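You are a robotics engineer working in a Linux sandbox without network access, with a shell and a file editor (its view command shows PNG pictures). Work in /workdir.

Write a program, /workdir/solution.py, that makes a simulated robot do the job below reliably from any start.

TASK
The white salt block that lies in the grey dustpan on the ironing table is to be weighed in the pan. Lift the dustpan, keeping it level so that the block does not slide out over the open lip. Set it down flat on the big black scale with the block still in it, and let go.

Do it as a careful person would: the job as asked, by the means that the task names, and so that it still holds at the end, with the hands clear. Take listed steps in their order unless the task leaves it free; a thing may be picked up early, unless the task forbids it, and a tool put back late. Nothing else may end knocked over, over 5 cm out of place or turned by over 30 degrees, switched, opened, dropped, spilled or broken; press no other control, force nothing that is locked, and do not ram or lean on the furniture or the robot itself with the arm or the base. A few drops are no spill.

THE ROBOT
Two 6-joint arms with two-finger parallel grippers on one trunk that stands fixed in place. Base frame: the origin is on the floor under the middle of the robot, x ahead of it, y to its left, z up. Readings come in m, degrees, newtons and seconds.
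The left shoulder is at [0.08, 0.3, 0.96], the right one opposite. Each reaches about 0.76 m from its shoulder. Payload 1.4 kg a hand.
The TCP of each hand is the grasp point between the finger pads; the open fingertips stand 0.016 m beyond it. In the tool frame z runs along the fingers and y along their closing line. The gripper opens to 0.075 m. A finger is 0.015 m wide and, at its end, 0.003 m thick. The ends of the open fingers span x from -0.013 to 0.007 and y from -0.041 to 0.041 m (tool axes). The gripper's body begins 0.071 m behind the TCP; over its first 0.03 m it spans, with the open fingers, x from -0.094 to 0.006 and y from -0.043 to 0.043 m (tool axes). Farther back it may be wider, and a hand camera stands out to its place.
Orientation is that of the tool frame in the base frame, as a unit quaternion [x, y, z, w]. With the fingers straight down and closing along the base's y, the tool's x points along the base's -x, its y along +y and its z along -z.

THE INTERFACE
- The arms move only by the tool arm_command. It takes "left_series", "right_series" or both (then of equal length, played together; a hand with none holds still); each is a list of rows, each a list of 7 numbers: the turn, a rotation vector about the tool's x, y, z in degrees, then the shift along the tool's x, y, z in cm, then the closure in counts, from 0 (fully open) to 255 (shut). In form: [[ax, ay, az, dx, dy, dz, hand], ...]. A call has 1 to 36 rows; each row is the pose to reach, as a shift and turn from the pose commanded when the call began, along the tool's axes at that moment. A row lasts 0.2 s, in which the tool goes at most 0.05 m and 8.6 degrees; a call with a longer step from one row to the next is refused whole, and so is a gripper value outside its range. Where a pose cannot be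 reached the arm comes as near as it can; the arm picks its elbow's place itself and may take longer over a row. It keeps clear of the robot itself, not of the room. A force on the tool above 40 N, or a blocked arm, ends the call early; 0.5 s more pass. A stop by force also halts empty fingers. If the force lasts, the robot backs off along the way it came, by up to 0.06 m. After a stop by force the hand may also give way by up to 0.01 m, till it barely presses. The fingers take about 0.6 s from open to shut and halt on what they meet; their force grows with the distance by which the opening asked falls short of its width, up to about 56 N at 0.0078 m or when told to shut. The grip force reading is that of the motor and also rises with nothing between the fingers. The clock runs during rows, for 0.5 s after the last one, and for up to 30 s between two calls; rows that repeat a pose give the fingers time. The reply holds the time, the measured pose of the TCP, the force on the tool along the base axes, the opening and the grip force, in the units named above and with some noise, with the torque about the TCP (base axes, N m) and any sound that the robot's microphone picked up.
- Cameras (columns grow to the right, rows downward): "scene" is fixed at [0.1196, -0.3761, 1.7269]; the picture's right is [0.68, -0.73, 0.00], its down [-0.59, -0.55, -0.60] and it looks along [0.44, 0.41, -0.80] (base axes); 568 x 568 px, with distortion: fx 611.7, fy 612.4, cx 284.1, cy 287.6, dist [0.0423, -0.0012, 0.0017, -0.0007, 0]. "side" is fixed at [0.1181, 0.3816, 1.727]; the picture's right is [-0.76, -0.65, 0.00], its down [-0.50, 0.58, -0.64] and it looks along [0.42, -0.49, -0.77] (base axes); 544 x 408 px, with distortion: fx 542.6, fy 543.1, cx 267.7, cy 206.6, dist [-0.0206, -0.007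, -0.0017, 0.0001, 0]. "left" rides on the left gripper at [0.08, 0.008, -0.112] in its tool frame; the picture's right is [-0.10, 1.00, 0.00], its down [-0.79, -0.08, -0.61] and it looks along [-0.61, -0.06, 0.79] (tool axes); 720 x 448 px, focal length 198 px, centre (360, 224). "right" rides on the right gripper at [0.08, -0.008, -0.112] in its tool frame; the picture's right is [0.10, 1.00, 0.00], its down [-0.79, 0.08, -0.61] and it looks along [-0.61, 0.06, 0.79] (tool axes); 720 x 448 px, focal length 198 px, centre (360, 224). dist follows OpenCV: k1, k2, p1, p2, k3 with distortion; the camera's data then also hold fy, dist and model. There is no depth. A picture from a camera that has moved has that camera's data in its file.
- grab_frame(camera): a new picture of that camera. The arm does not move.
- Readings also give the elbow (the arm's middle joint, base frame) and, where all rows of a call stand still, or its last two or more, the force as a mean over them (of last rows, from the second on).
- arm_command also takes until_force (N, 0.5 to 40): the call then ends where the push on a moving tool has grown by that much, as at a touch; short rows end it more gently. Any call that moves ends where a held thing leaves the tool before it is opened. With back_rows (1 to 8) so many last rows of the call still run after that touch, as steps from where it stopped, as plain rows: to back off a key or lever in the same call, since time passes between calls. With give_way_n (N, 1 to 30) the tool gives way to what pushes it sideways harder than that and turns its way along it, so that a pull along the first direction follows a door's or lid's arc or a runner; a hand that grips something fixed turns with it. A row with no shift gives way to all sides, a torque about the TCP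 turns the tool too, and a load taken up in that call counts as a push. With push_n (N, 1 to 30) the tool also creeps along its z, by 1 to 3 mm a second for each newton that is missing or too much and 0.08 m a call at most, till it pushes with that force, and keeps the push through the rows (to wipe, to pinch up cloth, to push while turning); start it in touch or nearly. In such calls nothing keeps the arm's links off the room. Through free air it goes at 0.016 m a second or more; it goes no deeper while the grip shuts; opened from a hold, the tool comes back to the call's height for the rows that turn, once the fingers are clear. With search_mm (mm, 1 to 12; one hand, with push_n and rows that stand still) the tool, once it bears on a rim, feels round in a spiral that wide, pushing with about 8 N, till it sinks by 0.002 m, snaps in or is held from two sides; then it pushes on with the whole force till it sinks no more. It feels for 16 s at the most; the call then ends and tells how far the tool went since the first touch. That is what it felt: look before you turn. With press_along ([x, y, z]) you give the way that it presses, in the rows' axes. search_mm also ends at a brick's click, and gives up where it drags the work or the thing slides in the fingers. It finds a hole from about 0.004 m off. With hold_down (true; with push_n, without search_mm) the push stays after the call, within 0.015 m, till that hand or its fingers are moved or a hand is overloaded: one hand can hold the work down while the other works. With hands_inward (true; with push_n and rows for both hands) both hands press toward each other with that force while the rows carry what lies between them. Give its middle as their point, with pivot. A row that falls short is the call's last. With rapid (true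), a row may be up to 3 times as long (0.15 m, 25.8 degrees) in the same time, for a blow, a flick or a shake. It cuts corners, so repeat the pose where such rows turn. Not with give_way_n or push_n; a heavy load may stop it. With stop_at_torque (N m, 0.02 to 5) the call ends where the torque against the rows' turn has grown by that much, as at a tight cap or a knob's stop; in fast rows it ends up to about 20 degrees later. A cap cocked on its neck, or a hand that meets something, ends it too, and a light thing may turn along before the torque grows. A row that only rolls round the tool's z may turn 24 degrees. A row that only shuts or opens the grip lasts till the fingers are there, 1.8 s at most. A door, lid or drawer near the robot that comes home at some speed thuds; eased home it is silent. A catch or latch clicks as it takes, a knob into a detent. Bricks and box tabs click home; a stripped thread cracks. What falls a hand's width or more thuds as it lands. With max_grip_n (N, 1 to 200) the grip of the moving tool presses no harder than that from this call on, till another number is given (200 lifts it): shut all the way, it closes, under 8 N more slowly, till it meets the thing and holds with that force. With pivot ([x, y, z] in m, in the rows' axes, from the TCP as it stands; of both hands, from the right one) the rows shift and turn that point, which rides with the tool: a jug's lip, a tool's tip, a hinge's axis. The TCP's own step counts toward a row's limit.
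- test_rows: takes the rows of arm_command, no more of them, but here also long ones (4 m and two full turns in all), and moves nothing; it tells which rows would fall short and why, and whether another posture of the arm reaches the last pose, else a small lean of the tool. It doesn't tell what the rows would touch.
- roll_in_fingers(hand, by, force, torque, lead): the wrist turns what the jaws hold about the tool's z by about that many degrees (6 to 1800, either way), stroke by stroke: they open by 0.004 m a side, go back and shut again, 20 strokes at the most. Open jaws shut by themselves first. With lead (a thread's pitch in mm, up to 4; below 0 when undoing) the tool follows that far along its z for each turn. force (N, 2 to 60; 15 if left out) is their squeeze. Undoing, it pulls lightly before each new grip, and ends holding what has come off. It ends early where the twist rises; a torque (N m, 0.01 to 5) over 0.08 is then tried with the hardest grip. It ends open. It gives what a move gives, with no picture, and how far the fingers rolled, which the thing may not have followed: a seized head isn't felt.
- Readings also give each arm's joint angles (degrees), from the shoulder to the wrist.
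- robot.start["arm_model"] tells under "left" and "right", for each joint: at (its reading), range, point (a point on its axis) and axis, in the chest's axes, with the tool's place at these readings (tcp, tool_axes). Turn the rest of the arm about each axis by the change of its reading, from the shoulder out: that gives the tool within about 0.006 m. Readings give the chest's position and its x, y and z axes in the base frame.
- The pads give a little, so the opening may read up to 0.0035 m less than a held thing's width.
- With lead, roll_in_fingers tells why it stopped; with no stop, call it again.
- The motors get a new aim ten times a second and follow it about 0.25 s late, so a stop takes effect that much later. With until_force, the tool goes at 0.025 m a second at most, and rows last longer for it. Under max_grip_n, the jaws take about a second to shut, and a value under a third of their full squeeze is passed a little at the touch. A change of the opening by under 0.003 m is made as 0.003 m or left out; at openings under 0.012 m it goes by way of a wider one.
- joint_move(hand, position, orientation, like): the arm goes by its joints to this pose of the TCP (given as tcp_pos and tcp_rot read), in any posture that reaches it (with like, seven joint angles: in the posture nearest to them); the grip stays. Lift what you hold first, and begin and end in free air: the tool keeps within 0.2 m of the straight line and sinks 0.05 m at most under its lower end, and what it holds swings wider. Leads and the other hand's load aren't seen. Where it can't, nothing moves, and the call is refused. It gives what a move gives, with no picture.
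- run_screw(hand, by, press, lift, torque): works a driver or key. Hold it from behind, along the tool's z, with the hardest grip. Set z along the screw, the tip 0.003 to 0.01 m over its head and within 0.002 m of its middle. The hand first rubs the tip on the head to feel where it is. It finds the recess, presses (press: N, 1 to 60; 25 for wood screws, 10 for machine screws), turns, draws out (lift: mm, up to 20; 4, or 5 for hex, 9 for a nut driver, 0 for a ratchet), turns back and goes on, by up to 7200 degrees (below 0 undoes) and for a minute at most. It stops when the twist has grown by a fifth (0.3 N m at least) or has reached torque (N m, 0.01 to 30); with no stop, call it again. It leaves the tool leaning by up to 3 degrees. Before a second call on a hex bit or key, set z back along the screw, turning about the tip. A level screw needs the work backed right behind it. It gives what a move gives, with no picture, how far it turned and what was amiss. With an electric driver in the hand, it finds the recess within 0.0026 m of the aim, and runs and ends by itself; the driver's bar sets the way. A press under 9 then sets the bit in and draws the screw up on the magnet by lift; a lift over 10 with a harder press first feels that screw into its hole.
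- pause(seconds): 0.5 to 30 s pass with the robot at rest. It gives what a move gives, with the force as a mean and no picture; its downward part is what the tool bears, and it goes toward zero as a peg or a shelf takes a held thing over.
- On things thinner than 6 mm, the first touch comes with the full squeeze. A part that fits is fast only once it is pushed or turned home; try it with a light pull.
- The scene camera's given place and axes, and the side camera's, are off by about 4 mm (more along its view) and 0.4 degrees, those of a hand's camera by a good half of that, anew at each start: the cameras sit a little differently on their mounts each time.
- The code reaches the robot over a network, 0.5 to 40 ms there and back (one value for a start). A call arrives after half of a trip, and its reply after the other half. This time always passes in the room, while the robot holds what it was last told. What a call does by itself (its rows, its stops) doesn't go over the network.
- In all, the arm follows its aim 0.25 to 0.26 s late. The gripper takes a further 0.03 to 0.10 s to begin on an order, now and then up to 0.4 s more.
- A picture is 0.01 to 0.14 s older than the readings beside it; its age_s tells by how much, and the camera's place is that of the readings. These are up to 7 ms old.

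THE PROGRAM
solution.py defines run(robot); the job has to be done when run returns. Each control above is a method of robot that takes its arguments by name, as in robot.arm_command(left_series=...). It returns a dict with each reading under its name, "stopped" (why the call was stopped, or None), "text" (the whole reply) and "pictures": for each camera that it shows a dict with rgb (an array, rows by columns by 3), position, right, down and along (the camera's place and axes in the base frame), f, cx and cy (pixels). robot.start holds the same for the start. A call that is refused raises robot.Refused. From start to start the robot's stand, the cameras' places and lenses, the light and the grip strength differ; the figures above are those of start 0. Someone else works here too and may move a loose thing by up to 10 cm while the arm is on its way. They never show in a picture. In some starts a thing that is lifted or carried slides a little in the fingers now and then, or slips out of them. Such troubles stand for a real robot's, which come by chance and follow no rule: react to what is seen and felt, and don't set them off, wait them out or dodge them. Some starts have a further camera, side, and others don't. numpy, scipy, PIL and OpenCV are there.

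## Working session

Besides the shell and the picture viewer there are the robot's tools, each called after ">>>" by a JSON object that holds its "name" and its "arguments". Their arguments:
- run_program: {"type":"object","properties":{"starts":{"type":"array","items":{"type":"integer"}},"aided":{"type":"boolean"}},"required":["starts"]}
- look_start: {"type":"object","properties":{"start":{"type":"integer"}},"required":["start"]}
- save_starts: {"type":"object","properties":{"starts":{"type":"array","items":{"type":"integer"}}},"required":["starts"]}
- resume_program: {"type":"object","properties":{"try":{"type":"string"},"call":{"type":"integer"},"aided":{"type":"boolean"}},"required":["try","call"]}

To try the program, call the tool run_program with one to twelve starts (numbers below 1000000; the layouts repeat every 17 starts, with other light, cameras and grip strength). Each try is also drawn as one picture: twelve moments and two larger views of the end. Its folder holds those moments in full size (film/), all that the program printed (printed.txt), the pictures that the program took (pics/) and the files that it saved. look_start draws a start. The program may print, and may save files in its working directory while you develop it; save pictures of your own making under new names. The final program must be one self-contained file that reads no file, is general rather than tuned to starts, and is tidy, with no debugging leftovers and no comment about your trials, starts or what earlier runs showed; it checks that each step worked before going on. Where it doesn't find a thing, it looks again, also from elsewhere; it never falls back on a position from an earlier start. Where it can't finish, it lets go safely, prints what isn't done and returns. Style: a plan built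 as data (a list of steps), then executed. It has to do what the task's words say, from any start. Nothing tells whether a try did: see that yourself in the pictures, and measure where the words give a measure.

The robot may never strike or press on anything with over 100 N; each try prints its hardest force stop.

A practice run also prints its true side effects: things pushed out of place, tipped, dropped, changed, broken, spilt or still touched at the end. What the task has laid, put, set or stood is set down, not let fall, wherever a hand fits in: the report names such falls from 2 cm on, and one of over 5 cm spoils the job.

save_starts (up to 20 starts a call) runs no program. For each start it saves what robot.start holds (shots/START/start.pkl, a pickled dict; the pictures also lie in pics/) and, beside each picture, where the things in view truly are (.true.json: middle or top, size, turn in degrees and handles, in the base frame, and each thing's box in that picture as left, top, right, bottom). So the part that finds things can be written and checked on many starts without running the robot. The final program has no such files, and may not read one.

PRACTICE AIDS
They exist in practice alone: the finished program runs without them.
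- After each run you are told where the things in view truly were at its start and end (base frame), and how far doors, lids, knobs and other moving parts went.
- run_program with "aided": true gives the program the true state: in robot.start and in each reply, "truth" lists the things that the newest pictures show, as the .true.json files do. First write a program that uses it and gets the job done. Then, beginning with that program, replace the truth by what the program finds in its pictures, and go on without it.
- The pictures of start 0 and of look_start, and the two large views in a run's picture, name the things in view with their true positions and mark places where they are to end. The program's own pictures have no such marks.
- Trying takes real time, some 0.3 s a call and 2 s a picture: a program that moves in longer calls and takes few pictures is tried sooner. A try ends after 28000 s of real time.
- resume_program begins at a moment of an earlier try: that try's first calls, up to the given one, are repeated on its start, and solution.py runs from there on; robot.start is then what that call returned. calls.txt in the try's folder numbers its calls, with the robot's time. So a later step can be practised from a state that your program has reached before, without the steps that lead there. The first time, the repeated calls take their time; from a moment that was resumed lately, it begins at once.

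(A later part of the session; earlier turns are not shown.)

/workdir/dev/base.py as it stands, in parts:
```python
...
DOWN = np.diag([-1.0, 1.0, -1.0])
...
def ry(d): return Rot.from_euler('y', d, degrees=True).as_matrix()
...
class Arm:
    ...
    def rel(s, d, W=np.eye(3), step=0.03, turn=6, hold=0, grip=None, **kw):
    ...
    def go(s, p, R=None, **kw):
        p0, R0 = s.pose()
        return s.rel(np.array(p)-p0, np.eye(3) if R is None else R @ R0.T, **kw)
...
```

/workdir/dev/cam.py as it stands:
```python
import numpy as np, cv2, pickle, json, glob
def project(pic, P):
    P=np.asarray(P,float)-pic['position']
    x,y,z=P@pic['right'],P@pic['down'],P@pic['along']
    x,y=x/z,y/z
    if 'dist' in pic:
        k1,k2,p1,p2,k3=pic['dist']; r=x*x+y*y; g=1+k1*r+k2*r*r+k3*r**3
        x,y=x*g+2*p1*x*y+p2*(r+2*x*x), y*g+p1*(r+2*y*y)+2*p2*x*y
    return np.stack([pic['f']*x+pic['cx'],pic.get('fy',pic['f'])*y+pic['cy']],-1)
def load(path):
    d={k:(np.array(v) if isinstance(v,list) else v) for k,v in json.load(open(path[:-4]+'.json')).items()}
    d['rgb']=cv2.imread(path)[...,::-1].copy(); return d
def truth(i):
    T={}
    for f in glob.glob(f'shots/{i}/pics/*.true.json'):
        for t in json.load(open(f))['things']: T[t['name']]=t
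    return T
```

View /workdir/dev/v.png

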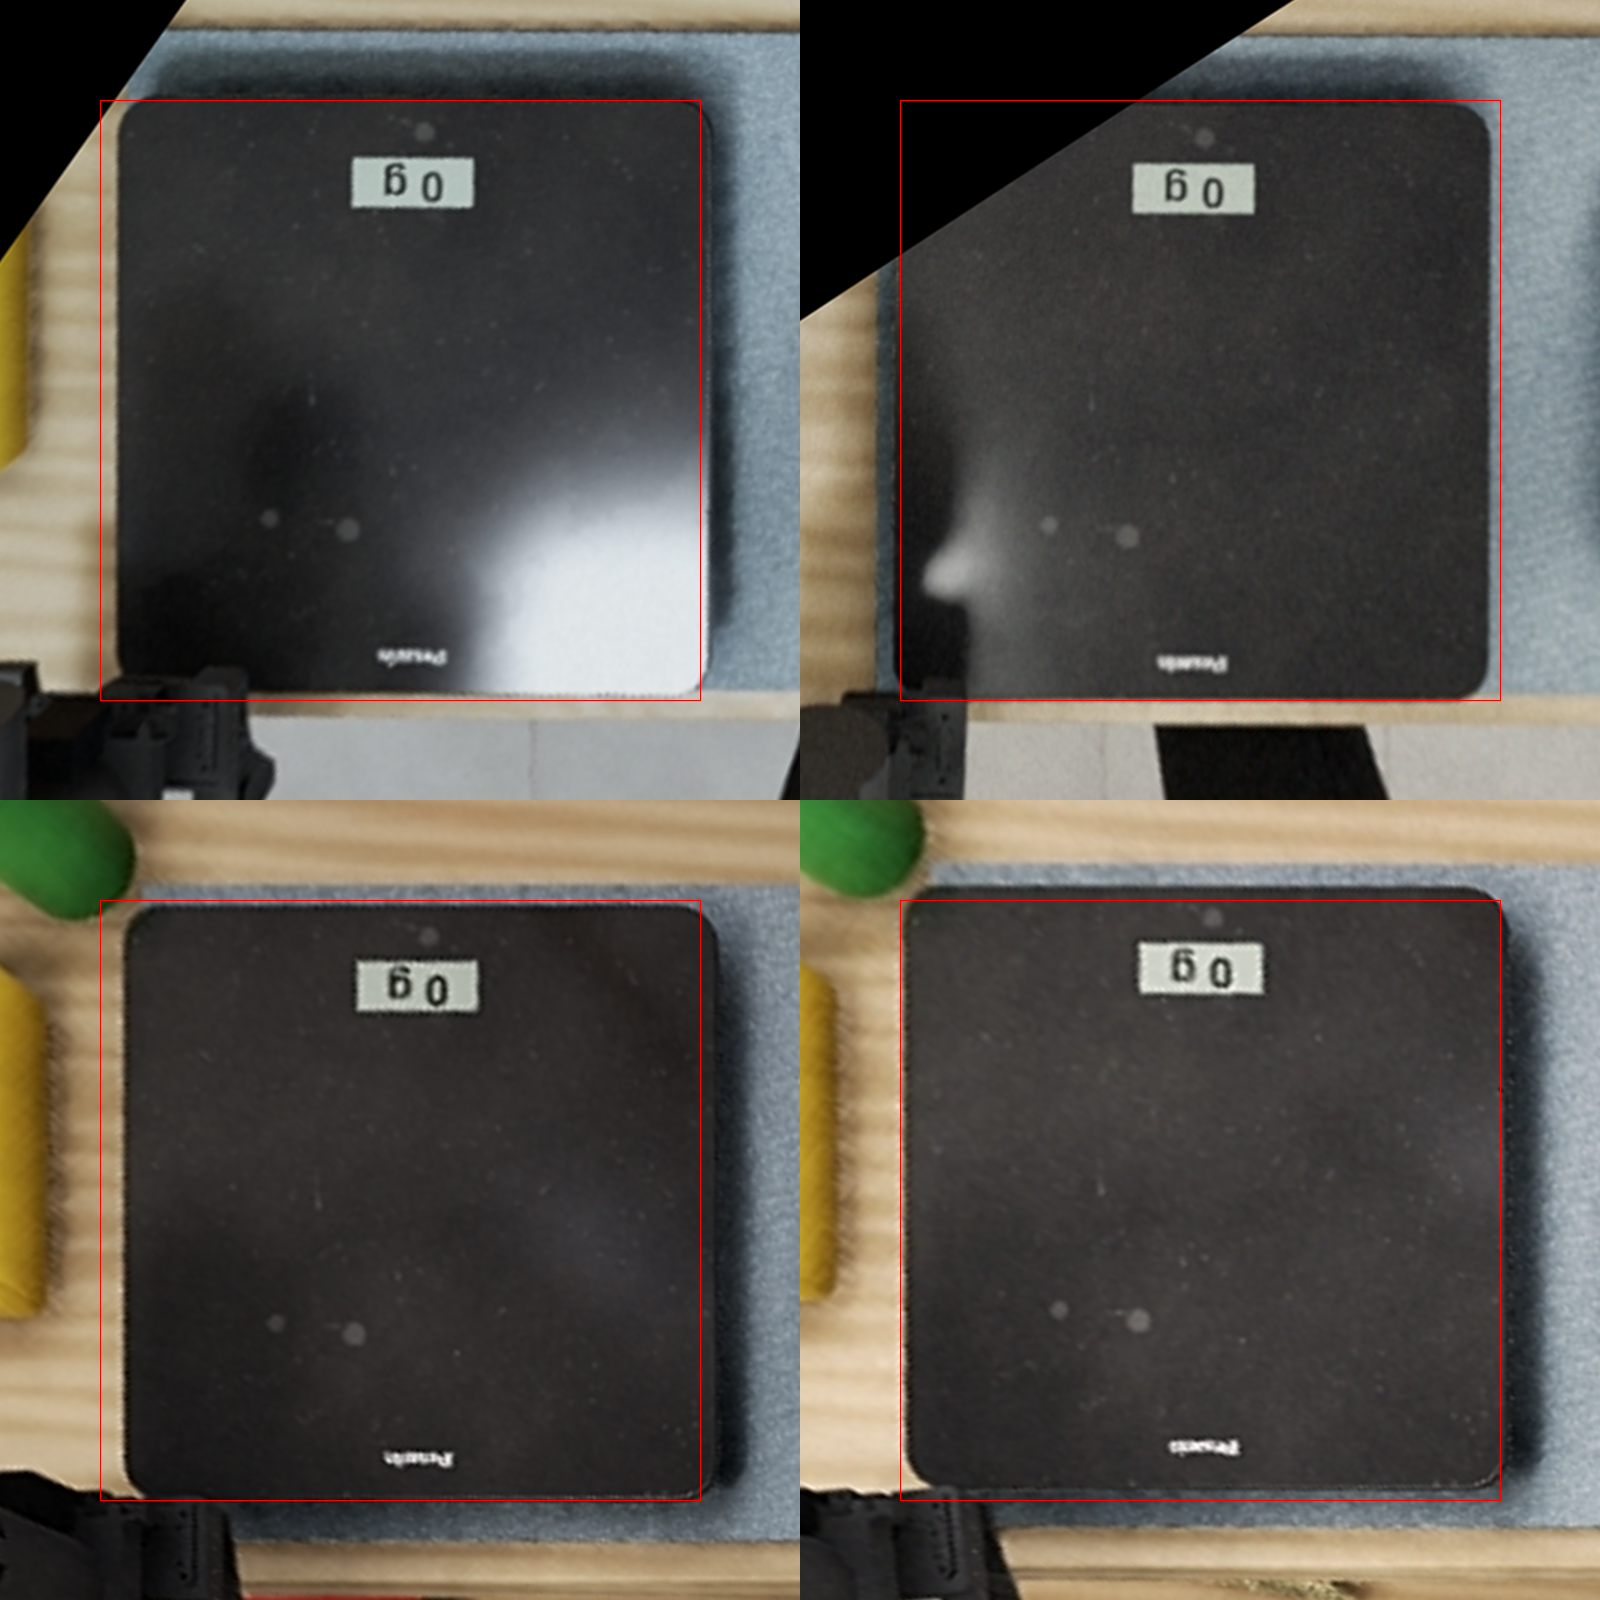

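View /workdir/dev/v2.png

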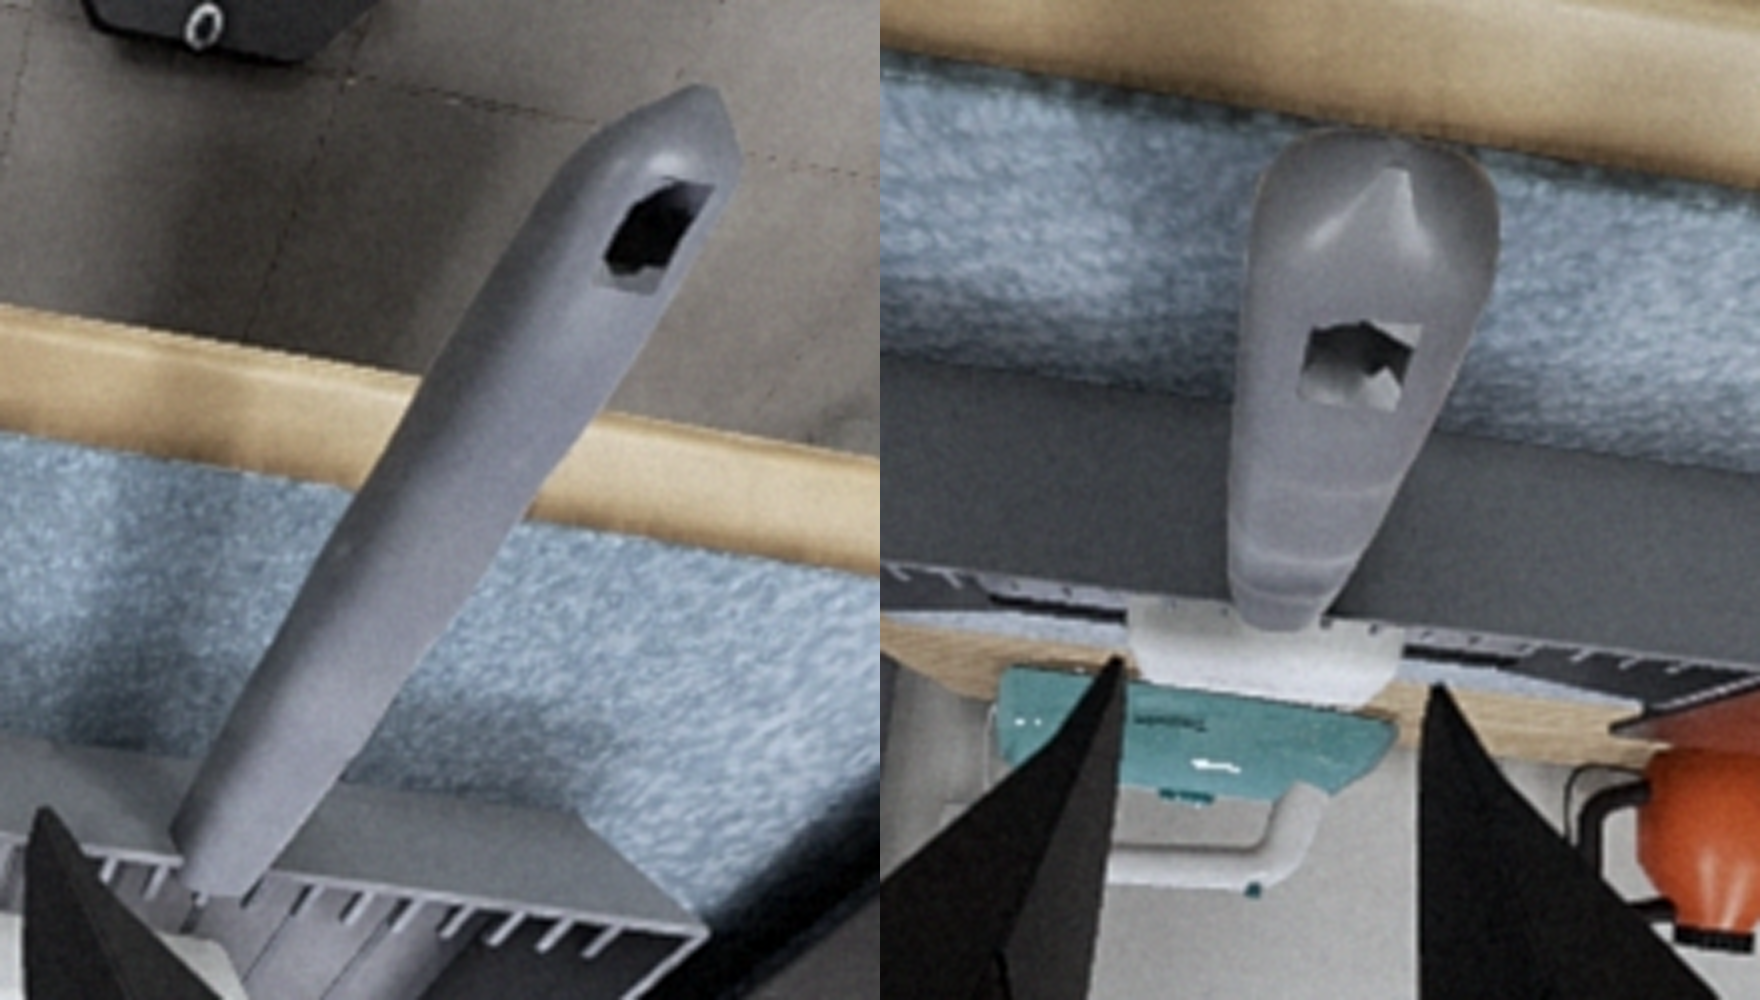

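```bash
cd /workdir; cat > dev/vis.py <<'E'
import cv2
import numpy as np
from scipy.spatial.transform import Rotation

TABLE_Z = 0.886


def pose(position=(0, 0, 0), yaw=0.0, pitch=0.0, roll=0.0):
    """4x4 pose; angles in degrees, a positive pitch lowers the x axis."""
    T = np.eye(4)
    T[:3, :3] = Rotation.from_euler("ZYX", [yaw, pitch, roll], degrees=True).as_matrix()
    T[:3, 3] = position
    return T


def angles(T):
    """Yaw, pitch and roll of a pose in degrees."""
    return Rotation.from_matrix(T[:3, :3]).as_euler("ZYX", degrees=True)


def apply(T, points):
    return np.asarray(points, float) @ T[:3, :3].T + T[:3, 3]


def twist(v):
    """Pose from a shift (m) and a rotation vector (rad)."""
    T = np.eye(4)
    T[:3, :3] = Rotation.from_rotvec(v[3:]).as_matrix()
    T[:3, 3] = v[:3]
    return T


def untwist(T):
    return np.r_[T[:3, 3], Rotation.from_matrix(T[:3, :3]).as_rotvec()]


inv = np.linalg.inv


class View:
    """One picture with its camera."""

    def __init__(self, picture, hidden=None):
        self.frame = np.eye(4)
        axes = np.column_stack([picture[k] for k in ("right", "down", "along")])
        self.frame[:3, :3] = Rotation.from_matrix(axes).as_matrix()
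        self.frame[:3, 3] = picture["position"]
        self.focal = np.array([picture["f"], picture.get("fy", picture["f"])])
        self.centre = np.array([picture["cx"], picture["cy"]]) - 0.5
        self.dist = picture.get("dist")
        self.rgb = np.asarray(picture["rgb"])
        light = np.log(cv2.GaussianBlur(self.rgb.astype(np.float32), (0, 0), 0.7) + 25)
        red, green, blue = np.moveaxis(light, 2, 0)
        self.image = np.dstack([(red + green + blue) / 3, 1.5 * (blue - red)])
        self.free = np.ones(self.rgb.shape[:2], np.uint8)
        if hidden is not None:
            cv2.fillPoly(self.free, [np.int32(hidden)], 0)

    def project(self, points):
        p = (points - self.frame[:3, 3]) @ self.frame[:3, :3]
        xy = p[..., :2] / np.maximum(p[..., 2:], 1e-3)
        if self.dist is not None:
            k1, k2, p1, p2, k3 = self.dist
            x, y = xy[..., 0], xy[..., 1]
            r = np.minimum(x * x + y * y, 1.0)
            gain = 1 + r * (k1 + r * (k2 + r * k3))
            xy = np.stack([x * gain + 2 * p1 * x * y + p2 * (r + 2 * x * x),
                           y * gain + 2 * p2 * x * y + p1 * (r + 2 * y * y)], -1)
        return xy * self.focal + self.centre

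    def shows(self, uv):
        rows, cols = self.free.shape
        u, v = np.clip(uv[..., 0], 0, cols - 1).astype(int), np.clip(uv[..., 1], 0, rows - 1).astype(int)
        return (u > 2) & (u < cols - 3) & (v > 2) & (v < rows - 3) & (self.free[v, u] > 0)

    def sample(self, uv):
        grid = uv.reshape(len(uv), -1, 2).astype(np.float32)
        values = cv2.remap(self.image, grid, None, cv2.INTER_LINEAR, borderMode=cv2.BORDER_REPLICATE)
        return values.reshape(uv.shape)


class Shape:
    """Edges to match, flat faces that hide them, and an optional rounded bar along x."""

    def __init__(self, lines, faces, bar=None, spacing=0.006):
        points, tangents = [], []
        for line in lines:
            for a, b in zip(np.array(line[:-1], float), np.array(line[1:], float)):
                length = np.linalg.norm(b - a)
                count = max(1, round(length / spacing))
                points += [a + (b - a) * (k + 0.5) / count for k in range(count)]
                tangents += [(b - a) / length] * count
        self.points, self.tangents = np.array(points), np.array(tangents)
        self.faces = []
        for face in faces:
            face = np.array(face, float)
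            normal = np.cross(face[1] - face[0], face[2] - face[0])
            normal /= np.linalg.norm(normal)
            self.faces.append((face, normal, np.cross(normal, np.roll(face, -1, 0) - face)))
        self.bar = bar

    def bar_outline(self, eye):
        """Points where the line of sight grazes the bar (an array of rings), with tangents."""
        rings = self.bar
        round_ = np.roll(rings, -1, 1) - np.roll(rings, 1, 1)
        along = np.gradient(rings, axis=0)
        facing = np.sum(np.cross(round_, along) * (eye - rings), -1)
        following = np.roll(facing, -1, 1)
        i, j = np.nonzero(facing * following < 0)
        share = (facing[i, j] / (facing[i, j] - following[i, j]))[:, None]
        points = rings[i, j] + share * (np.roll(rings, -1, 1)[i, j] - rings[i, j])
        tangents = np.cross(np.cross(round_, along)[i, j], eye - points)
        return points, tangents / np.linalg.norm(tangents, axis=1, keepdims=True)

    def visible(self, eye):
        points, tangents = self.points, self.tangents
        if self.bar is not None:
            extra = self.bar_outline(eye)
            points, tangents = np.vstack([points, extra[0]]), np.vstack([tangents, extra[1]])
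        rays = eye - points
        rays /= np.linalg.norm(rays, axis=1, keepdims=True)
        clear = np.ones(len(points), bool)
        for face, normal, inward in self.faces:
            gap = (face[0] - points) @ normal
            reach = gap / (rays @ normal + 1e-12)
            hits = points + reach[:, None] * rays
            inside = np.all(hits @ inward.T > np.sum(face * inward, 1), 1)
            clear &= ~(inside & (reach > 0) & (np.abs(gap) > 0.0005))
        return points[clear], tangents[clear]


def box_faces(low, high):
    (a, b, c), (d, e, f) = low, high
    return [[(a, b, f), (d, b, f), (d, e, f), (a, e, f)],
            [(a, b, c), (a, e, c), (a, e, f), (a, b, f)], [(d, b, c), (d, e, c), (d, e, f), (d, b, f)],
            [(a, b, c), (d, b, c), (d, b, f), (a, b, f)], [(a, e, c), (d, e, c), (d, e, f), (a, e, f)]]


PAR = dict(half=0.1215, wall=0.048, knee=0.05, toe=0.204, toe_z=0.003, band=0.170, band_z=0.005, lip=0.215, lip_z=0.001,
           lip_half=0.1215, foot=0.0, root_z=0.0385, slope=0.14, hw0=0.011, hw1=0.011, hw2=0.011, hh0=0.01, hh1=0.01, hh2=0.01, end=-0.128)


def make_pan(P=PAR, block=True):
    """Origin: middle of the back wall's foot; x runs to the lip."""
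    w, h = P['half'], P['wall']
    lines = [[(0, -w, h), (0, w, h)], [(0, -w, P['foot']), (0, w, P['foot'])],
             [(P['band'], -w, P['band_z']), (P['band'], w, P['band_z'])], [(P['lip'], -w, P['lip_z']), (P['lip'], w, P['lip_z'])]]
    faces = [[(0, -w, 0), (0, w, 0), (0, w, h), (0, -w, h)]]
    for y in (-w, w):
        side = [(P['toe'], y, P['foot']), (0, y, P['foot']), (0, y, h), (P['knee'], y, h), (P['toe'], y, P['toe_z'])]
        lines += [side, [(P['toe'], y, P['lip_z']), (P['lip'], y, P['lip_z'])]]
        faces.append(side)
    faces.append([(0, -w, 0.002), (P['lip'], -w, 0.002), (P['lip'], w, 0.002), (0, w, 0.002)])
    if block:
        faces += box_faces((0.052, -0.044, 0.003), (0.112, 0.044, 0.05))
    x = np.r_[np.linspace(0, -0.11, 23), np.linspace(-0.113, P['end'], 6)]
    taper = np.interp(x, [P['end'], -0.122, -0.113], [0.15, 0.7, 1])
    wide = np.interp(-x, [0, 0.05, 0.11], [P['hw0'], P['hw1'], P['hw2']]) * taper
    tall = np.interp(-x, [0, 0.05, 0.11], [P['hh0'], P['hh1'], P['hh2']]) * taper
    a = np.linspace(0, 2 * np.pi, 32, endpoint=False) + 0.05
    c, s = (np.sign(v) * np.abs(v) ** 0.75 for v in (np.cos(a), np.sin(a)))
    bar = np.stack([x[:, None] + 0 * a, wide[:, None] * c, (P['root_z'] - P['slope'] * x)[:, None] + tall[:, None] * s], -1)
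    z0, z1 = P['root_z'], P['root_z'] + 0.115 * P['slope']
    faces += [[(0, -0.009, z0), (0, 0.009, z0), (-0.115, 0.009, z1), (-0.115, -0.009, z1)],
              [(0, 0, z0 - 0.008), (0, 0, z0 + 0.008), (-0.115, 0, z1 + 0.008), (-0.115, 0, z1 - 0.008)],
              [(-0.11, -0.009, z1 - 0.008), (-0.11, 0.009, z1 - 0.008), (-0.11, 0.009, z1 + 0.008), (-0.11, -0.009, z1 + 0.008)]]
    return Shape(lines, faces, bar)


SPAR = dict(half=0.1485, r=0.022, dx=0.106, dl=0.0125, dw=0.0305)


def make_scale(P=SPAR):
    """Origin: middle of the top; x runs to the display."""
    rim = []
    for quarter in range(4):
        for a in np.radians(90 * quarter + np.linspace(0, 90, 5)):
            corner = np.sqrt(2) * np.array([np.cos(np.radians(90 * quarter + 45)), np.sin(np.radians(90 * quarter + 45))])
            rim.append((*(corner * (P['half'] - P['r']) + P['r'] * np.array([np.cos(a), np.sin(a)])), 0))
    a, b, c = P['dx'] - P['dl'], P['dx'] + P['dl'], P['dw']
    return Shape([rim + rim[:1], [(a, -c, 0), (b, -c, 0), (b, c, 0), (a, c, 0), (a, -c, 0)]], [])


def outline(view, shape, T):
    """The shape's points that the view shows, with their pixels and the normals there."""
    points, tangents = shape.visible(apply(inv(T), view.frame[:3, 3]))
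    uv = view.project(apply(T, points))
    along = view.project(apply(T, points + 0.001 * tangents)) - uv
    along /= np.linalg.norm(along, axis=1, keepdims=True) + 1e-9
    keep = view.shows(uv)
    return points[keep], uv[keep], along[keep, ::-1] * [1, -1]


def nearest_edges(view, uv, normals, reach):
    """Offset (px) of the likeliest edge along each normal, and how clear it is (0 to 1)."""
    steps = np.arange(-reach - 2, reach + 2.5, 1.0)
    aside = np.arange(-3, 4.0)
    grid = (uv[:, None, None] + steps[None, :, None, None] * normals[:, None, None]
            + aside[None, None, :, None] * (normals[:, ::-1] * [1, -1])[:, None, None])
    profile = view.sample(grid).mean(2)
    slope = np.linalg.norm(profile[:, 2:] - profile[:, :-2], axis=2)
    left, middle, right = slope[:, :-2], slope[:, 1:-1], slope[:, 2:]
    peak = (middle >= left) & (middle > right)
    offset = steps[2:-2] + peak * 0.5 * (right - left) / (2 * middle - left - right + 1e-9)
    clarity = peak * middle ** 2 / (middle ** 2 + 0.1 ** 2)
    best = np.argmax(clarity * np.sqrt(middle) * np.exp(-(offset / reach) ** 2), 1)
    rows = np.arange(len(uv))
    return offset[rows, best], clarity[rows, best]


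def fit(views, shape, guess, spread, reaches=(10, 8, 6, 4, 3, 2, 2)):
    """Move the shape onto the pictures' edges; spread holds the guess's doubt along its own axes (m, degrees)."""
    spread = np.r_[spread[:3], np.radians(spread[3:])]
    T = guess
    for reach in reaches:
        rows, errors, clarities = [], [], []
        for view in views:
            points, uv, normals = outline(view, shape, T)
            if len(points) == 0:
                continue
            offset, clarity = nearest_edges(view, uv, normals, reach)
            rows.append(np.column_stack([np.sum((view.project(apply(T @ twist(1e-5 * e), points)) - uv) * normals, 1)
                                         for e in np.eye(6)]) / 1e-5)
            errors.append(offset)
            clarities.append(clarity)
        if sum(map(len, errors)) < 25:
            return guess, 0.0
        J, error, clarity = np.vstack(rows), np.concatenate(errors), np.concatenate(clarities)
        drift, step = untwist(inv(guess) @ T), np.zeros(6)
        for _ in range(6):
            weight = clarity / (1 + ((error - J @ step) / (0.4 * reach)) ** 2) ** 2 / (1.0 * reach) ** 2
            step = np.linalg.solve(J.T @ (weight[:, None] * J) + np.diag(spread ** -2),
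                                   J.T @ (weight * error) - drift / spread ** 2)
        T = T @ twist(step)
    return T, float(np.mean(clarity * np.exp(-((error - J @ step) / 1.5) ** 2)))
E
cat > dev/draw.py <<'E'
from vis import *
def draw(view, items, z=2, crop=True):
    im=cv2.resize(view.rgb[...,::-1].copy(),None,fx=z,fy=z,interpolation=cv2.INTER_CUBIC); allp=[]
    for k,(shape,T) in enumerate(items):
        _,uv,_=outline(view,shape,T); allp.append(uv)
        for u in uv: cv2.circle(im,tuple(np.round((u+.5)*z-.5).astype(int)),1,[(0,0,255),(0,255,0),(255,0,255),(0,255,255)][k%4],-1)
    if crop:
        a=np.vstack(allp)
        if len(a):
            lo=np.maximum(a.min(0)-20,0)*z; hi=(a.max(0)+20)*z
            im=im[int(lo[1]):int(hi[1]),int(lo[0]):int(hi[0])]
    return im
def sheet(ims,cols,path,size=(560,420),labels=None):
    out=[]
    for k,im in enumerate(ims):
        s=min(size[0]/im.shape[1],size[1]/im.shape[0]); im=cv2.resize(im,None,fx=s,fy=s,interpolation=cv2.INTER_AREA)
        c=np.zeros((size[1],size[0],3),np.uint8); c[:im.shape[0],:im.shape[1]]=im[:size[1],:size[0]]
        if labels: cv2.putText(c,str(labels[k]),(4,18),0,0.6,(0,255,255),2)
        out.append(c)
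    while len(out)%cols: out.append(out[0]*0)
    cv2.imwrite(path,np.vstack([np.hstack(out[i:i+cols]) for i in range(0,len(out),cols)]))
E
cat > dev/t1.py <<'E'
import sys,time; sys.path.insert(0,'dev')
from cam import truth,load,pickle; from draw import *
np.set_printoptions(precision=4,suppress=True)
PAN=make_pan(); ims=[]
T0=pose([0.478,-0.17,0.886])
for f in ['003_start0/pics/005_right','003_start0/pics/007_right','003_start0/pics/010_right','003_start0/pics/012_right','002_start0/pics/012_right','003_start0/pics/008_scene']:
    v=View(load(f'runs/{f}.png')); t=time.time()
    T,s=fit([v],PAN,T0,[.02,.02,.02,5,5,5],(16,12,10,8,6,4,3,2,2)); print(f,T[:3,3],angles(T),s,time.time()-t)
    ims.append(draw(v,[(PAN,T)],3))
sheet(ims,2,'dev/v.png',(800,500))
E
python3 dev/t1.py
```

```text
003_start0/pics/005_right [ 0.4927 -0.1699  0.8768] [-2.3984 -0.7429  0.1359] 0.3678365496293874 0.03779959678649902
003_start0/pics/007_right [ 0.4786 -0.171   0.8777] [-0.4506  1.7378  1.7622] 0.6552722805698126 0.03376317024230957
003_start0/pics/010_right [ 0.4789 -0.1716  0.8787] [-0.4867  2.0981  1.754 ] 0.6504892611195452 0.0389251708984375
003_start0/pics/012_right [ 0.4805 -0.1718  0.8788] [-0.57    1.1646  1.7341] 0.5469195705583288 0.06189274787902832
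002_start0/pics/012_right [ 0.4779 -0.172   0.8866] [-1.5633  2.6618  1.7342] 0.49629515279239284 0.029953479766845703
003_start0/pics/008_scene [ 0.4807 -0.1762  0.8822] [-0.1042  0.6997 -0.3249] 0.5502879233766019 0.04616999626159668
```

View /workdir/dev/v.png

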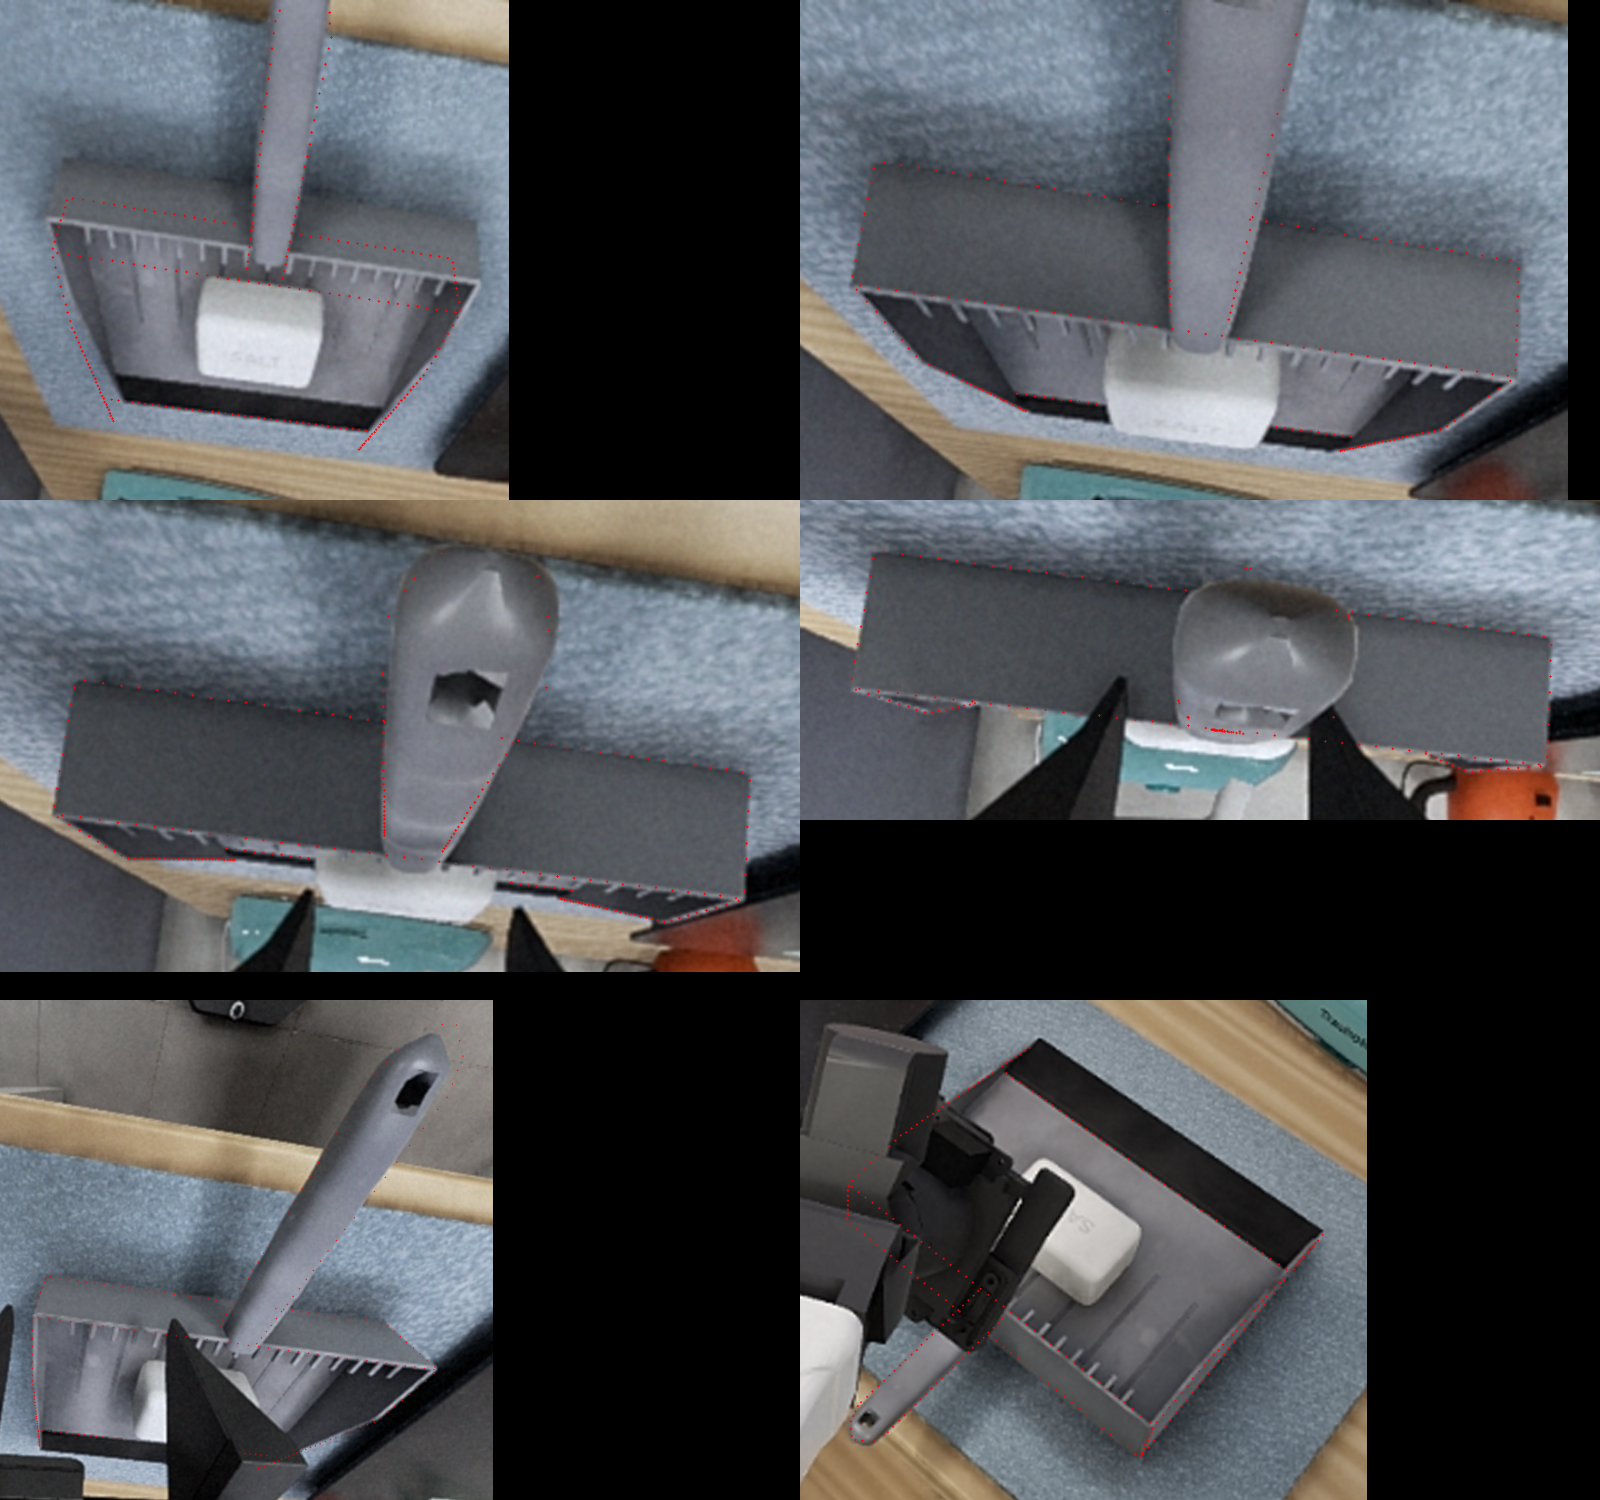

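```bash
cd /workdir; sed -i "s/faces.append(\[(0, -w, 0.002), (P\['lip'\], -w, 0.002), (P\['lip'\], w, 0.002), (0, w, 0.002)\])/faces.append([(0, -w, 0.002), (P['band'], -w, 0.002), (P['band'], w, 0.002), (0, w, 0.002)])/" dev/vis.py
cat >> dev/vis.py <<'E'


def edge_maps(view):
    """For eight directions of the normal: how near each pixel is to such an edge."""
    smooth = cv2.GaussianBlur(view.image, (0, 0), 1.2)
    gx, gy = (cv2.Sobel(smooth, cv2.CV_32F, *d) / 4 for d in ((1, 0), (0, 1)))
    xx, xy, yy = (cv2.GaussianBlur(np.sum(p * q, 2), (0, 0), 1.5) for p, q in ((gx, gx), (gx, gy), (gy, gy)))
    maps = []
    for a in np.arange(8) * np.pi / 4:
        power = np.maximum((xx - yy) * np.cos(a) + 2 * xy * np.sin(a), 0)
        found = (power / (xx + yy + 0.06 ** 2)).astype(np.float32) ** 2
        near = cv2.GaussianBlur(cv2.dilate(found, np.ones((5, 5))), (0, 0), 2)
        maps.append(near - 0.7 * cv2.GaussianBlur(near, (0, 0), 12))
    return np.array(maps)


def search(view, shape, xs, ys, zs, yaws, spread, tries=14):
    """The best upright pose of the shape over a grid of places, with its score."""
    maps = edge_maps(view)
    places = np.stack(np.meshgrid(xs, ys, zs, indexing="ij"), -1).reshape(-1, 3)
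    found = []
    for yaw in yaws:
        turn = pose(yaw=yaw)
        points, tangents = shape.visible(apply(inv(pose(places.mean(0), yaw)), view.frame[:3, 3]))
        every = max(1, len(points) // 80)
        points, tangents = apply(turn, points[::every]), apply(turn, tangents[::every])
        uv = view.project(places[:, None] + points)
        along = view.project(places[:, None] + points + 0.002 * tangents) - uv
        way = np.round(np.arctan2(along[..., 0], -along[..., 1]) * 8 / np.pi).astype(int) % 8
        shown = view.shows(uv)
        pixel = np.where(shown[..., None], uv + 0.5, 0).astype(int)
        score = np.sum(maps[way, pixel[..., 1], pixel[..., 0]] * shown, 1)
        found += [(score[i] / len(points), places[i], yaw) for i in np.argsort(-score)[:40]]
    seeds = []
    for _, place, yaw in sorted(found, key=lambda item: -item[0]):
        if all(np.linalg.norm(place - p) + 0.002 * abs(yaw - y) > 0.018 for p, y in seeds):
            seeds.append((place, yaw))
        if len(seeds) == tries:
            break
    return max((fit([view], shape, pose(*seed), spread) for seed in seeds), key=lambda result: result[1])
E
cat > dev/t2.py <<'E'
import sys,time; sys.path.insert(0,'dev')
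from cam import truth,load,pickle; from draw import *
np.set_printoptions(precision=4,suppress=True)
PAN=make_pan(); SC=make_scale(); ims=[]; fits=[]
for i in range(17):
  for c in ['scene','side']:
    v=View(pickle.load(open(f'shots/{i}/start.pkl','rb'))['pictures'][c]); t=time.time(); tr=truth(i)
    T,s=search(v,PAN,np.arange(.28,.65,.01),np.arange(-.42,.1,.01),[.886],np.arange(-40,41,5),[.02,.02,.005,1,1,6])
    S,s2=search(v,SC,np.arange(.4,.72,.01),np.arange(-.1,.35,.01),[.91],np.arange(-40,41,5),[.02,.02,.005,1,1,6])
    print(i,c,((T[:3,3]-tr['dustpan']['centre']+[.044,0,.032])*1000).round(),angles(T).round(1),round(s,2),'|',((S[:3,3]-tr['bathroom scale']['centre']-[0,0,.012])*1000).round(),angles(S).round(1),round(s2,2),round(time.time()-t,1))
    fits.append((v,T,S,s,s2))
pickle.dump(fits,open('dev/fits.pkl','wb'))
E
python3 dev/t2.py
```

```text
0 scene [ 1. -6. -3.] [-0.3  0.  -0.4] 0.67 | [ -2. -10.   0.] [-0.2 -0.6 -0.4] 0.82 2.2
0 side [-3.  1. -3.] [-0.4  0.9  0.1] 0.72 | [-7.  1.  1.] [-0.1 -0.2  0.3] 0.85 1.9
1 scene [ 2. -3. -4.] [0.  0.1 0.2] 0.76 | [ 1.  0. -1.] [-0.4  0.4 -0.4] 0.71 2.1
1 side [ 5.  1. -1.] [-0.1 -0.2 -0.1] 0.6 | [ 3. -0. -0.] [ 0.1 -0.5 -0. ] 0.82 2.0
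2 scene [ -1. -19.  -3.] [-0.   0.1 -0.7] 0.75 | [ -2. -10.   0.] [-0.2  0.1 -0.1] 0.71 2.0
2 side [ 0. -3. -1.] [0.1 0.2 0.1] 0.65 | [-2. -7.  2.] [ 0.1 -0.4  0.1] 0.87 2.1
3 scene [ 5. -5.  1.] [-0.2 -0.8 -0.2] 0.65 | [ 3. -7.  6.] [-0.2 -0.8  0.1] 0.85 2.0
3 side [ 3. -6. -0.] [ 0.   0.1 -0.4] 0.66 | [-3.  1.  6.] [-0.2 -0.1 -0.3] 0.76 1.8
4 scene [ 3. -3. -4.] [ 0.1 -0.1 -0.1] 0.75 | [ 4.  0. -2.] [-0.1 -0.  -0.1] 0.78 2.1
4 side [ 4.  2. -2.] [0.6 0.6 0.1] 0.73 | [-1.  6.  1.] [ 0.3  0.2 -0.2] 0.75 2.1
5 scene [-1. -6. -4.] [-0.5 -0.5  0.3] 0.75 | [ 4. -8.  2.] [-0.4 -0.1 -0.4] 0.77 2.2
5 side [-4. -2. -4.] [ 0.1  0.1 -0.1] 0.79 | [-1.  6.  2.] [-0.2  0.2 -0.5] 0.78 2.0
6 scene [-0. -3. -1.] [-0.2  0.1 -0.4] 0.64 | [-4. -6.  3.] [ 0.  -0.3 -0.2] 0.85 2.0
6 side [ 3.  3. -4.] [-0.   0.1  0.1] 0.73 | [5. 4. 2.] [-0.1  0.2  0.5] 0.93 2.1
7 scene [-5.  4. -5.] [-0.1  0.  -0.1] 0.69 | [0. 4. 1.] [-0.2  0.2  0.2] 0.85 2.4
7 side [-1.  2. -2.] [-0.2  0.5  0.2] 0.76 | [-1.  4.  2.] [-0.6  0.2 -0.6] 0.8 2.0
8 scene [-4.  2.  1.] [0.  0.2 0.2] 0.77 | [-3.  4.  4.] [-0.2  0.3 -0.5] 0.82 2.1
8 side [ 5. -1. -2.] [-0.2 -0.2 -0.3] 0.62 | [ 2. -4.  4.] [-0.1 -0.6  0.1] 0.84 2.2
9 scene [ 4.  3. -6.] [ 0.  -0.   0.2] 0.76 | [ 6. 10.  2.] [-0.1  0.1 -0.1] 0.82 1.9
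9 side [13. -1. -1.] [-0.   0.6 -0.3] 0.67 | [6. 2. 3.] [ 0.2 -0.3 -0.2] 0.81 2.2
10 scene [ 2. -0. -3.] [-0.5 -0.2 -0.3] 0.59 | [ 4. -5. -1.] [-0.3 -0.  -0. ] 0.72 2.2
10 side [ 5.  1. -5.] [ 0.  -0.1  0.2] 0.79 | [8. 6. 1.] [ 0.2 -0.3 -0.3] 0.89 1.9
11 scene [ 6.  9. -3.] [-0.2  0.3  0.1] 0.73 | [1. 9. 3.] [ 0.2 -0.8  0.4] 0.83 2.2
11 side [-9.  2. -2.] [0.2 0.4 0. ] 0.78 | [-7.  7.  5.] [-0.   0.6 -0.6] 0.8 1.9
12 scene [-0.  3. -1.] [-0.  -0.3 -0.2] 0.6 | [-4. -2.  3.] [ 0.4 -0.2  0.1] 0.77 2.2
12 side [ 6. 10.  0.] [-0.1  0.1  0.2] 0.78 | [ 7. 11.  4.] [-0.3  0.3 -0.3] 0.85 2.1
13 scene [1. 7. 0.] [ 0.  -0.   0.4] 0.75 | [3. 5. 2.] [-0.2  0.1 -0.1] 0.81 2.0
13 side [ 2. -1. -2.] [ 0.4  0.9 -0. ] 0.59 | [-3. -2.  1.] [ 0.2 -0.2 -0.1] 0.83 1.9
14 scene [ 4. -2. -6.] [ 0.1 -0.2 -0.1] 0.76 | [ 7.  0. -0.] [-0.1 -0.3  0.3] 0.8 2.0
14 side [ 8. -4. -4.] [-0.1  0.2 -0.3] 0.77 | [7. 4. 1.] [-0.4  0.2 -0.9] 0.73 1.9
15 scene [2. 2. 1.] [ 0.  -0.1  0.1] 0.77 | [4. 4. 3.] [-0.3  0.1 -0.7] 0.79 1.7
15 side [-3. -2. -2.] [-0.4  0.7 -0.4] 0.52 | [-7. -6.  1.] [-0.1 -0.  -0.2] 0.87 1.6
16 scene [ 4. -6. -5.] [ 0.4 -0.3 -0.4] 0.81 | [6. 3. 1.] [ 0.5 -0.3 -0.7] 0.84 1.8
16 side [-7.  6. -4.] [-0.2  0.3  0.4] 0.76 | [-5.  5. -1.] [-0.3  0.2  0.3] 0.69 1.9
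```

```bash
cd /workdir; cat > dev/exp.py <<'E'
PAN = make_pan()
def tool(arm):
    p, R = arm.pose(); T = np.eye(4); T[:3,:3] = R; T[:3,3] = p; return T
def look(robot, arm, guess, wide=False):
    r = robot.grab_frame(camera=arm.side); arm.last = r
    v = View(r['pictures'][arm.side])
    if wide:
        x, y, z = guess[:3,3]; g = np.arange(-.12,.121,.01)
        T, s = search(v, PAN, x+g, y+g, z+np.array([-.02,0,.02]), np.arange(-20,21,5), [.02,.02,.02,4,4,5])
    else:
        T, s = max((fit([v], PAN, guess@pose([0,0,dz]), [.015,.015,.015,5,5,5]) for dz in (0,-.008,.008)), key=lambda a: a[1])
    t = truth(r, 'dustpan')
    H = inv(T) @ tool(arm)
    print('   pan', T[:3,3], angles(T).round(1), round(s,2), 'tcp in pan', H[:3,3], 'lean', round(np.degrees(np.arctan2(H[0,2], -H[2,2])),1), 'true', t and (t['centre'], t['tilt'], t['foot_top_z']))
    return T
def grasp_pose(lean, x, dz):
    G = np.eye(4); G[:3,:3] = ry(-lean) @ DOWN; G[:3,3] = [x, 0, 0.0385 - 0.14*x + dz]; return G
def goT(arm, T, **kw): return arm.go(T[:3,3], T[:3,:3], **kw)
E
cat dev/base.py dev/vis.py dev/exp.py > solution.py; cat >> solution.py <<'E'
def run(robot):
    L, R = Arm(robot, 'left'), Arm(robot, 'right')
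    T = pose(np.array(truth(robot.start, 'dustpan')['centre']) - [.044,0,.032])
    L.go([0.27, 0.42, 0.98]); R.go([0.3, -0.3, 1.0])
    goT(R, T @ grasp_pose(30, -0.05, 0.16)); T = look(robot, R, T, True)
    for lean, x, dz in [(45, -0.025, -0.008), (45, -0.025, -0.018), (55, -0.02, -0.012), (30, -0.025, -0.02)]:
        print('TRY', lean, x, dz)
        G = grasp_pose(lean, x, dz)
        goT(R, T @ pose([0,0,.07]) @ G, grip=60); T = look(robot, R, T)
        goT(R, T @ pose([-0.005,0,.02]) @ G, step=.015); T = look(robot, R, T)
        goT(R, T @ G, step=.01); T = look(robot, R, T)
        goT(R, T @ G, step=.01)
        R.rel([0,0,0], grip=255, hold=3); T = look(robot, R, T)
        H = inv(tool(R)) @ T
        R.rel([0,0,0.03], ry(-3), step=0.005); T = look(robot, R, tool(R) @ H); H = inv(tool(R)) @ T
        R.rel([0,0,0.02], ry(-3), step=0.005); T = look(robot, R, tool(R) @ H); H = inv(tool(R)) @ T
        R.last = robot.pause(seconds=8); T = look(robot, R, tool(R) @ H); H = inv(tool(R)) @ T
        R.rel([0,0,-0.05], ry(6), step=0.005); T = look(robot, R, tool(R) @ H)
        R.rel([0,0,0], grip=60, hold=3)
        R.rel([0,0,0.08]); T = look(robot, R, pose([*T[:2,3], .886], angles(T)[0]), True)
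E
```

```text
(no output)
```

>>> {"name": "run_program", "arguments": {"starts": [0], "aided": true}}

```text
start 0: the program crashed; ended at 5 s after 4 calls; force stops 0; side effects: none; picture: runs/004_start0/film.png
truly, at the start (base frame, m): dustpan middle [0.522, -0.17, 0.918], turned 0.0 degrees; bathroom scale pan top [0.552, 0.17, 0.91], turned 90.0 degrees; clothes peg jaw middle [0.545, 0.455, 0.889], turned to -0.0 degrees (shut 0.0, open 17.0); salt block middle [0.56, -0.17, 0.912], turned 90.0 degrees; bathroom scale middle [0.57, 0.17, 0.898], turned 90.0 degrees; clothes peg middle [0.564, 0.449, 0.889], turned -92.0 degrees; clothes peg jaw middle [0.572, 0.452, 0.889], turned to -0.0 degrees (shut 0.0, open 17.0); clothes peg middle [0.593, 0.442, 0.889], turned -91.0 degrees; clothes peg jaw middle [0.601, 0.445, 0.889], turned to -0.0 degrees (shut 0.0, open 17.0); clothes peg jaw middle [0.545, 0.539, 0.889], turned to -0.0 degrees (shut 0.0, open 17.0); clothes peg middle [0.62, 0.439, 0.889], turned -87.0 degrees; clothes peg middle [0.564, 0.533, 0.889], turned -93.0 degrees; peg box middle [0.608, 0.48, 0.9], turned -90.0 degrees; clothes peg jaw middle [0.628, 0.443, 0.889], turned to -0.0 degrees (shut 0.0, open 17.0); clothes peg jaw middle [0.573, 0.536, 0.889], turned to -0.0 degrees (shut 0.0, open 17.0); clothes peg middle [0.592, 0.53, 0.889], turned -92.0 degrees
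truly, at the end (base frame, m): dustpan middle [0.522, -0.17, 0.918], turned 0.0 degrees; bathroom scale pan top [0.552, 0.17, 0.91], turned 90.0 degrees; salt block middle [0.56, -0.17, 0.912], turned 90.0 degrees; clothes peg jaw middle [0.545, 0.455, 0.889], turned to -0.0 degrees (shut 0.0, open 17.0); clothes peg middle [0.564, 0.449, 0.889], turned -92.0 degrees; clothes peg jaw middle [0.545, 0.539, 0.889], turned to -0.0 degrees (shut 0.0, open 17.0); clothes peg jaw middle [0.572, 0.452, 0.889], turned to -0.0 degrees (shut 0.0, open 17.0); clothes peg middle [0.564, 0.533, 0.889], turned -93.0 degrees; clothes peg middle [0.593, 0.442, 0.889], turned -91.0 degrees; clothes peg jaw middle [0.573, 0.536, 0.889], turned to -0.0 degrees (shut 0.0, open 17.0); clothes peg jaw middle [0.601, 0.445, 0.889], turned to -0.0 degrees (shut 0.0, open 17.0); clothes peg middle [0.592, 0.53, 0.889], turned -92.0 degrees; peg box middle [0.608, 0.48, 0.9], turned -90.0 degrees; powder scale tare button middle [0.502, 0.675, 0.899], slid to -0.0 (shut 0.0, open 0.002); clothes peg middle [0.62, 0.439, 0.889], turned -87.0 degrees; clothes peg jaw middle [0.601, 0.533, 0.889], turned to -0.0 degrees (shut 0.0, open 17.0)
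truly, parts that move: clothes peg jaw turns from 0 (shut) to 17 (open) degrees: -0 at the start, -0 to -0 on the way, -0 at the end; clothes peg jaw turns from 0 (shut) to 17 (open) degrees: -0 at the start, -0 to -0 on the way, -0 at the end; clothes peg jaw turns from 0 (shut) to 17 (open) degrees: -0 at the start, -0 to -0 on the way, -0 at the end; clothes peg jaw turns from 0 (shut) to 17 (open) degrees: -0 at the start, -0 to -0 on the way, -0 at the end; clothes peg jaw turns from 0 (shut) to 17 (open) degrees: -0 at the start, -0 to -0 on the way, -0 at the end; clothes peg jaw turns from 0 (shut) to 17 (open) degrees: -0 at the start, -0 to -0 on the way, -0 at the end; powder scale tare button slides from 0 (shut) to 2 (open) mm: -0 at the start, -0 to -0 on the way, -0 at the end; clothes peg jaw turns from 0 (shut) to 17 (open) degrees: -0 at the start, -0 to -0 on the way, -0 at the end
l 1.8 [0.2692 0.4191 0.9764] e [-0.8 -0.9 -3.6] [0.1 0.8 0.1] F [-1.3, -1.3, -4.5] T [0.1, -0.01, 0.05] w 0.075 0.1 
r 3.1 [ 0.299  -0.3007  0.9956] e [-1.  -0.7 -4.4] [-0.   0.8 -0.1] F [-2.1, 1.6, -3.4] T [-0.01, -0.09, -0.01] w 0.075 0.1 
r 5.0 [ 0.424  -0.1707  1.0976] e [-4.  -0.7  6.1] [ 0.2 -0.4  0.2] F [2.3, -1.4, 2.8] T [0.01, 0.1, 0.07] w 0.075 0.1 
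Traceback (most recent call last):
  File "solution.py", line 339, in run
    goT(R, T @ grasp_pose(30, -0.05, 0.16)); T = look(robot, R, T, True)
                                                 ~~~~^^^^^^^^^^^^^^^^^^^
  File "solution.py", line 329, in look
    H = inv(T) @ tool(arm)
                 ~~~~^^^^^
  File "solution.py", line 319, in tool
    p, R = arm.pose(); T = np.eye(4); T[:3,:3] = R; T[:3,3] = p; return T
           ~~~~~~~~^^
  File "solution.py", line 13, in pose
    return np.array(r[s.side+'_tcp_pos']), Rot.from_quat(r[s.side+'_tcp_rot']).as_matrix()
                    ~^^^^^^^^^^^^^^^^^^^
KeyError: 'right_tcp_pos'
```

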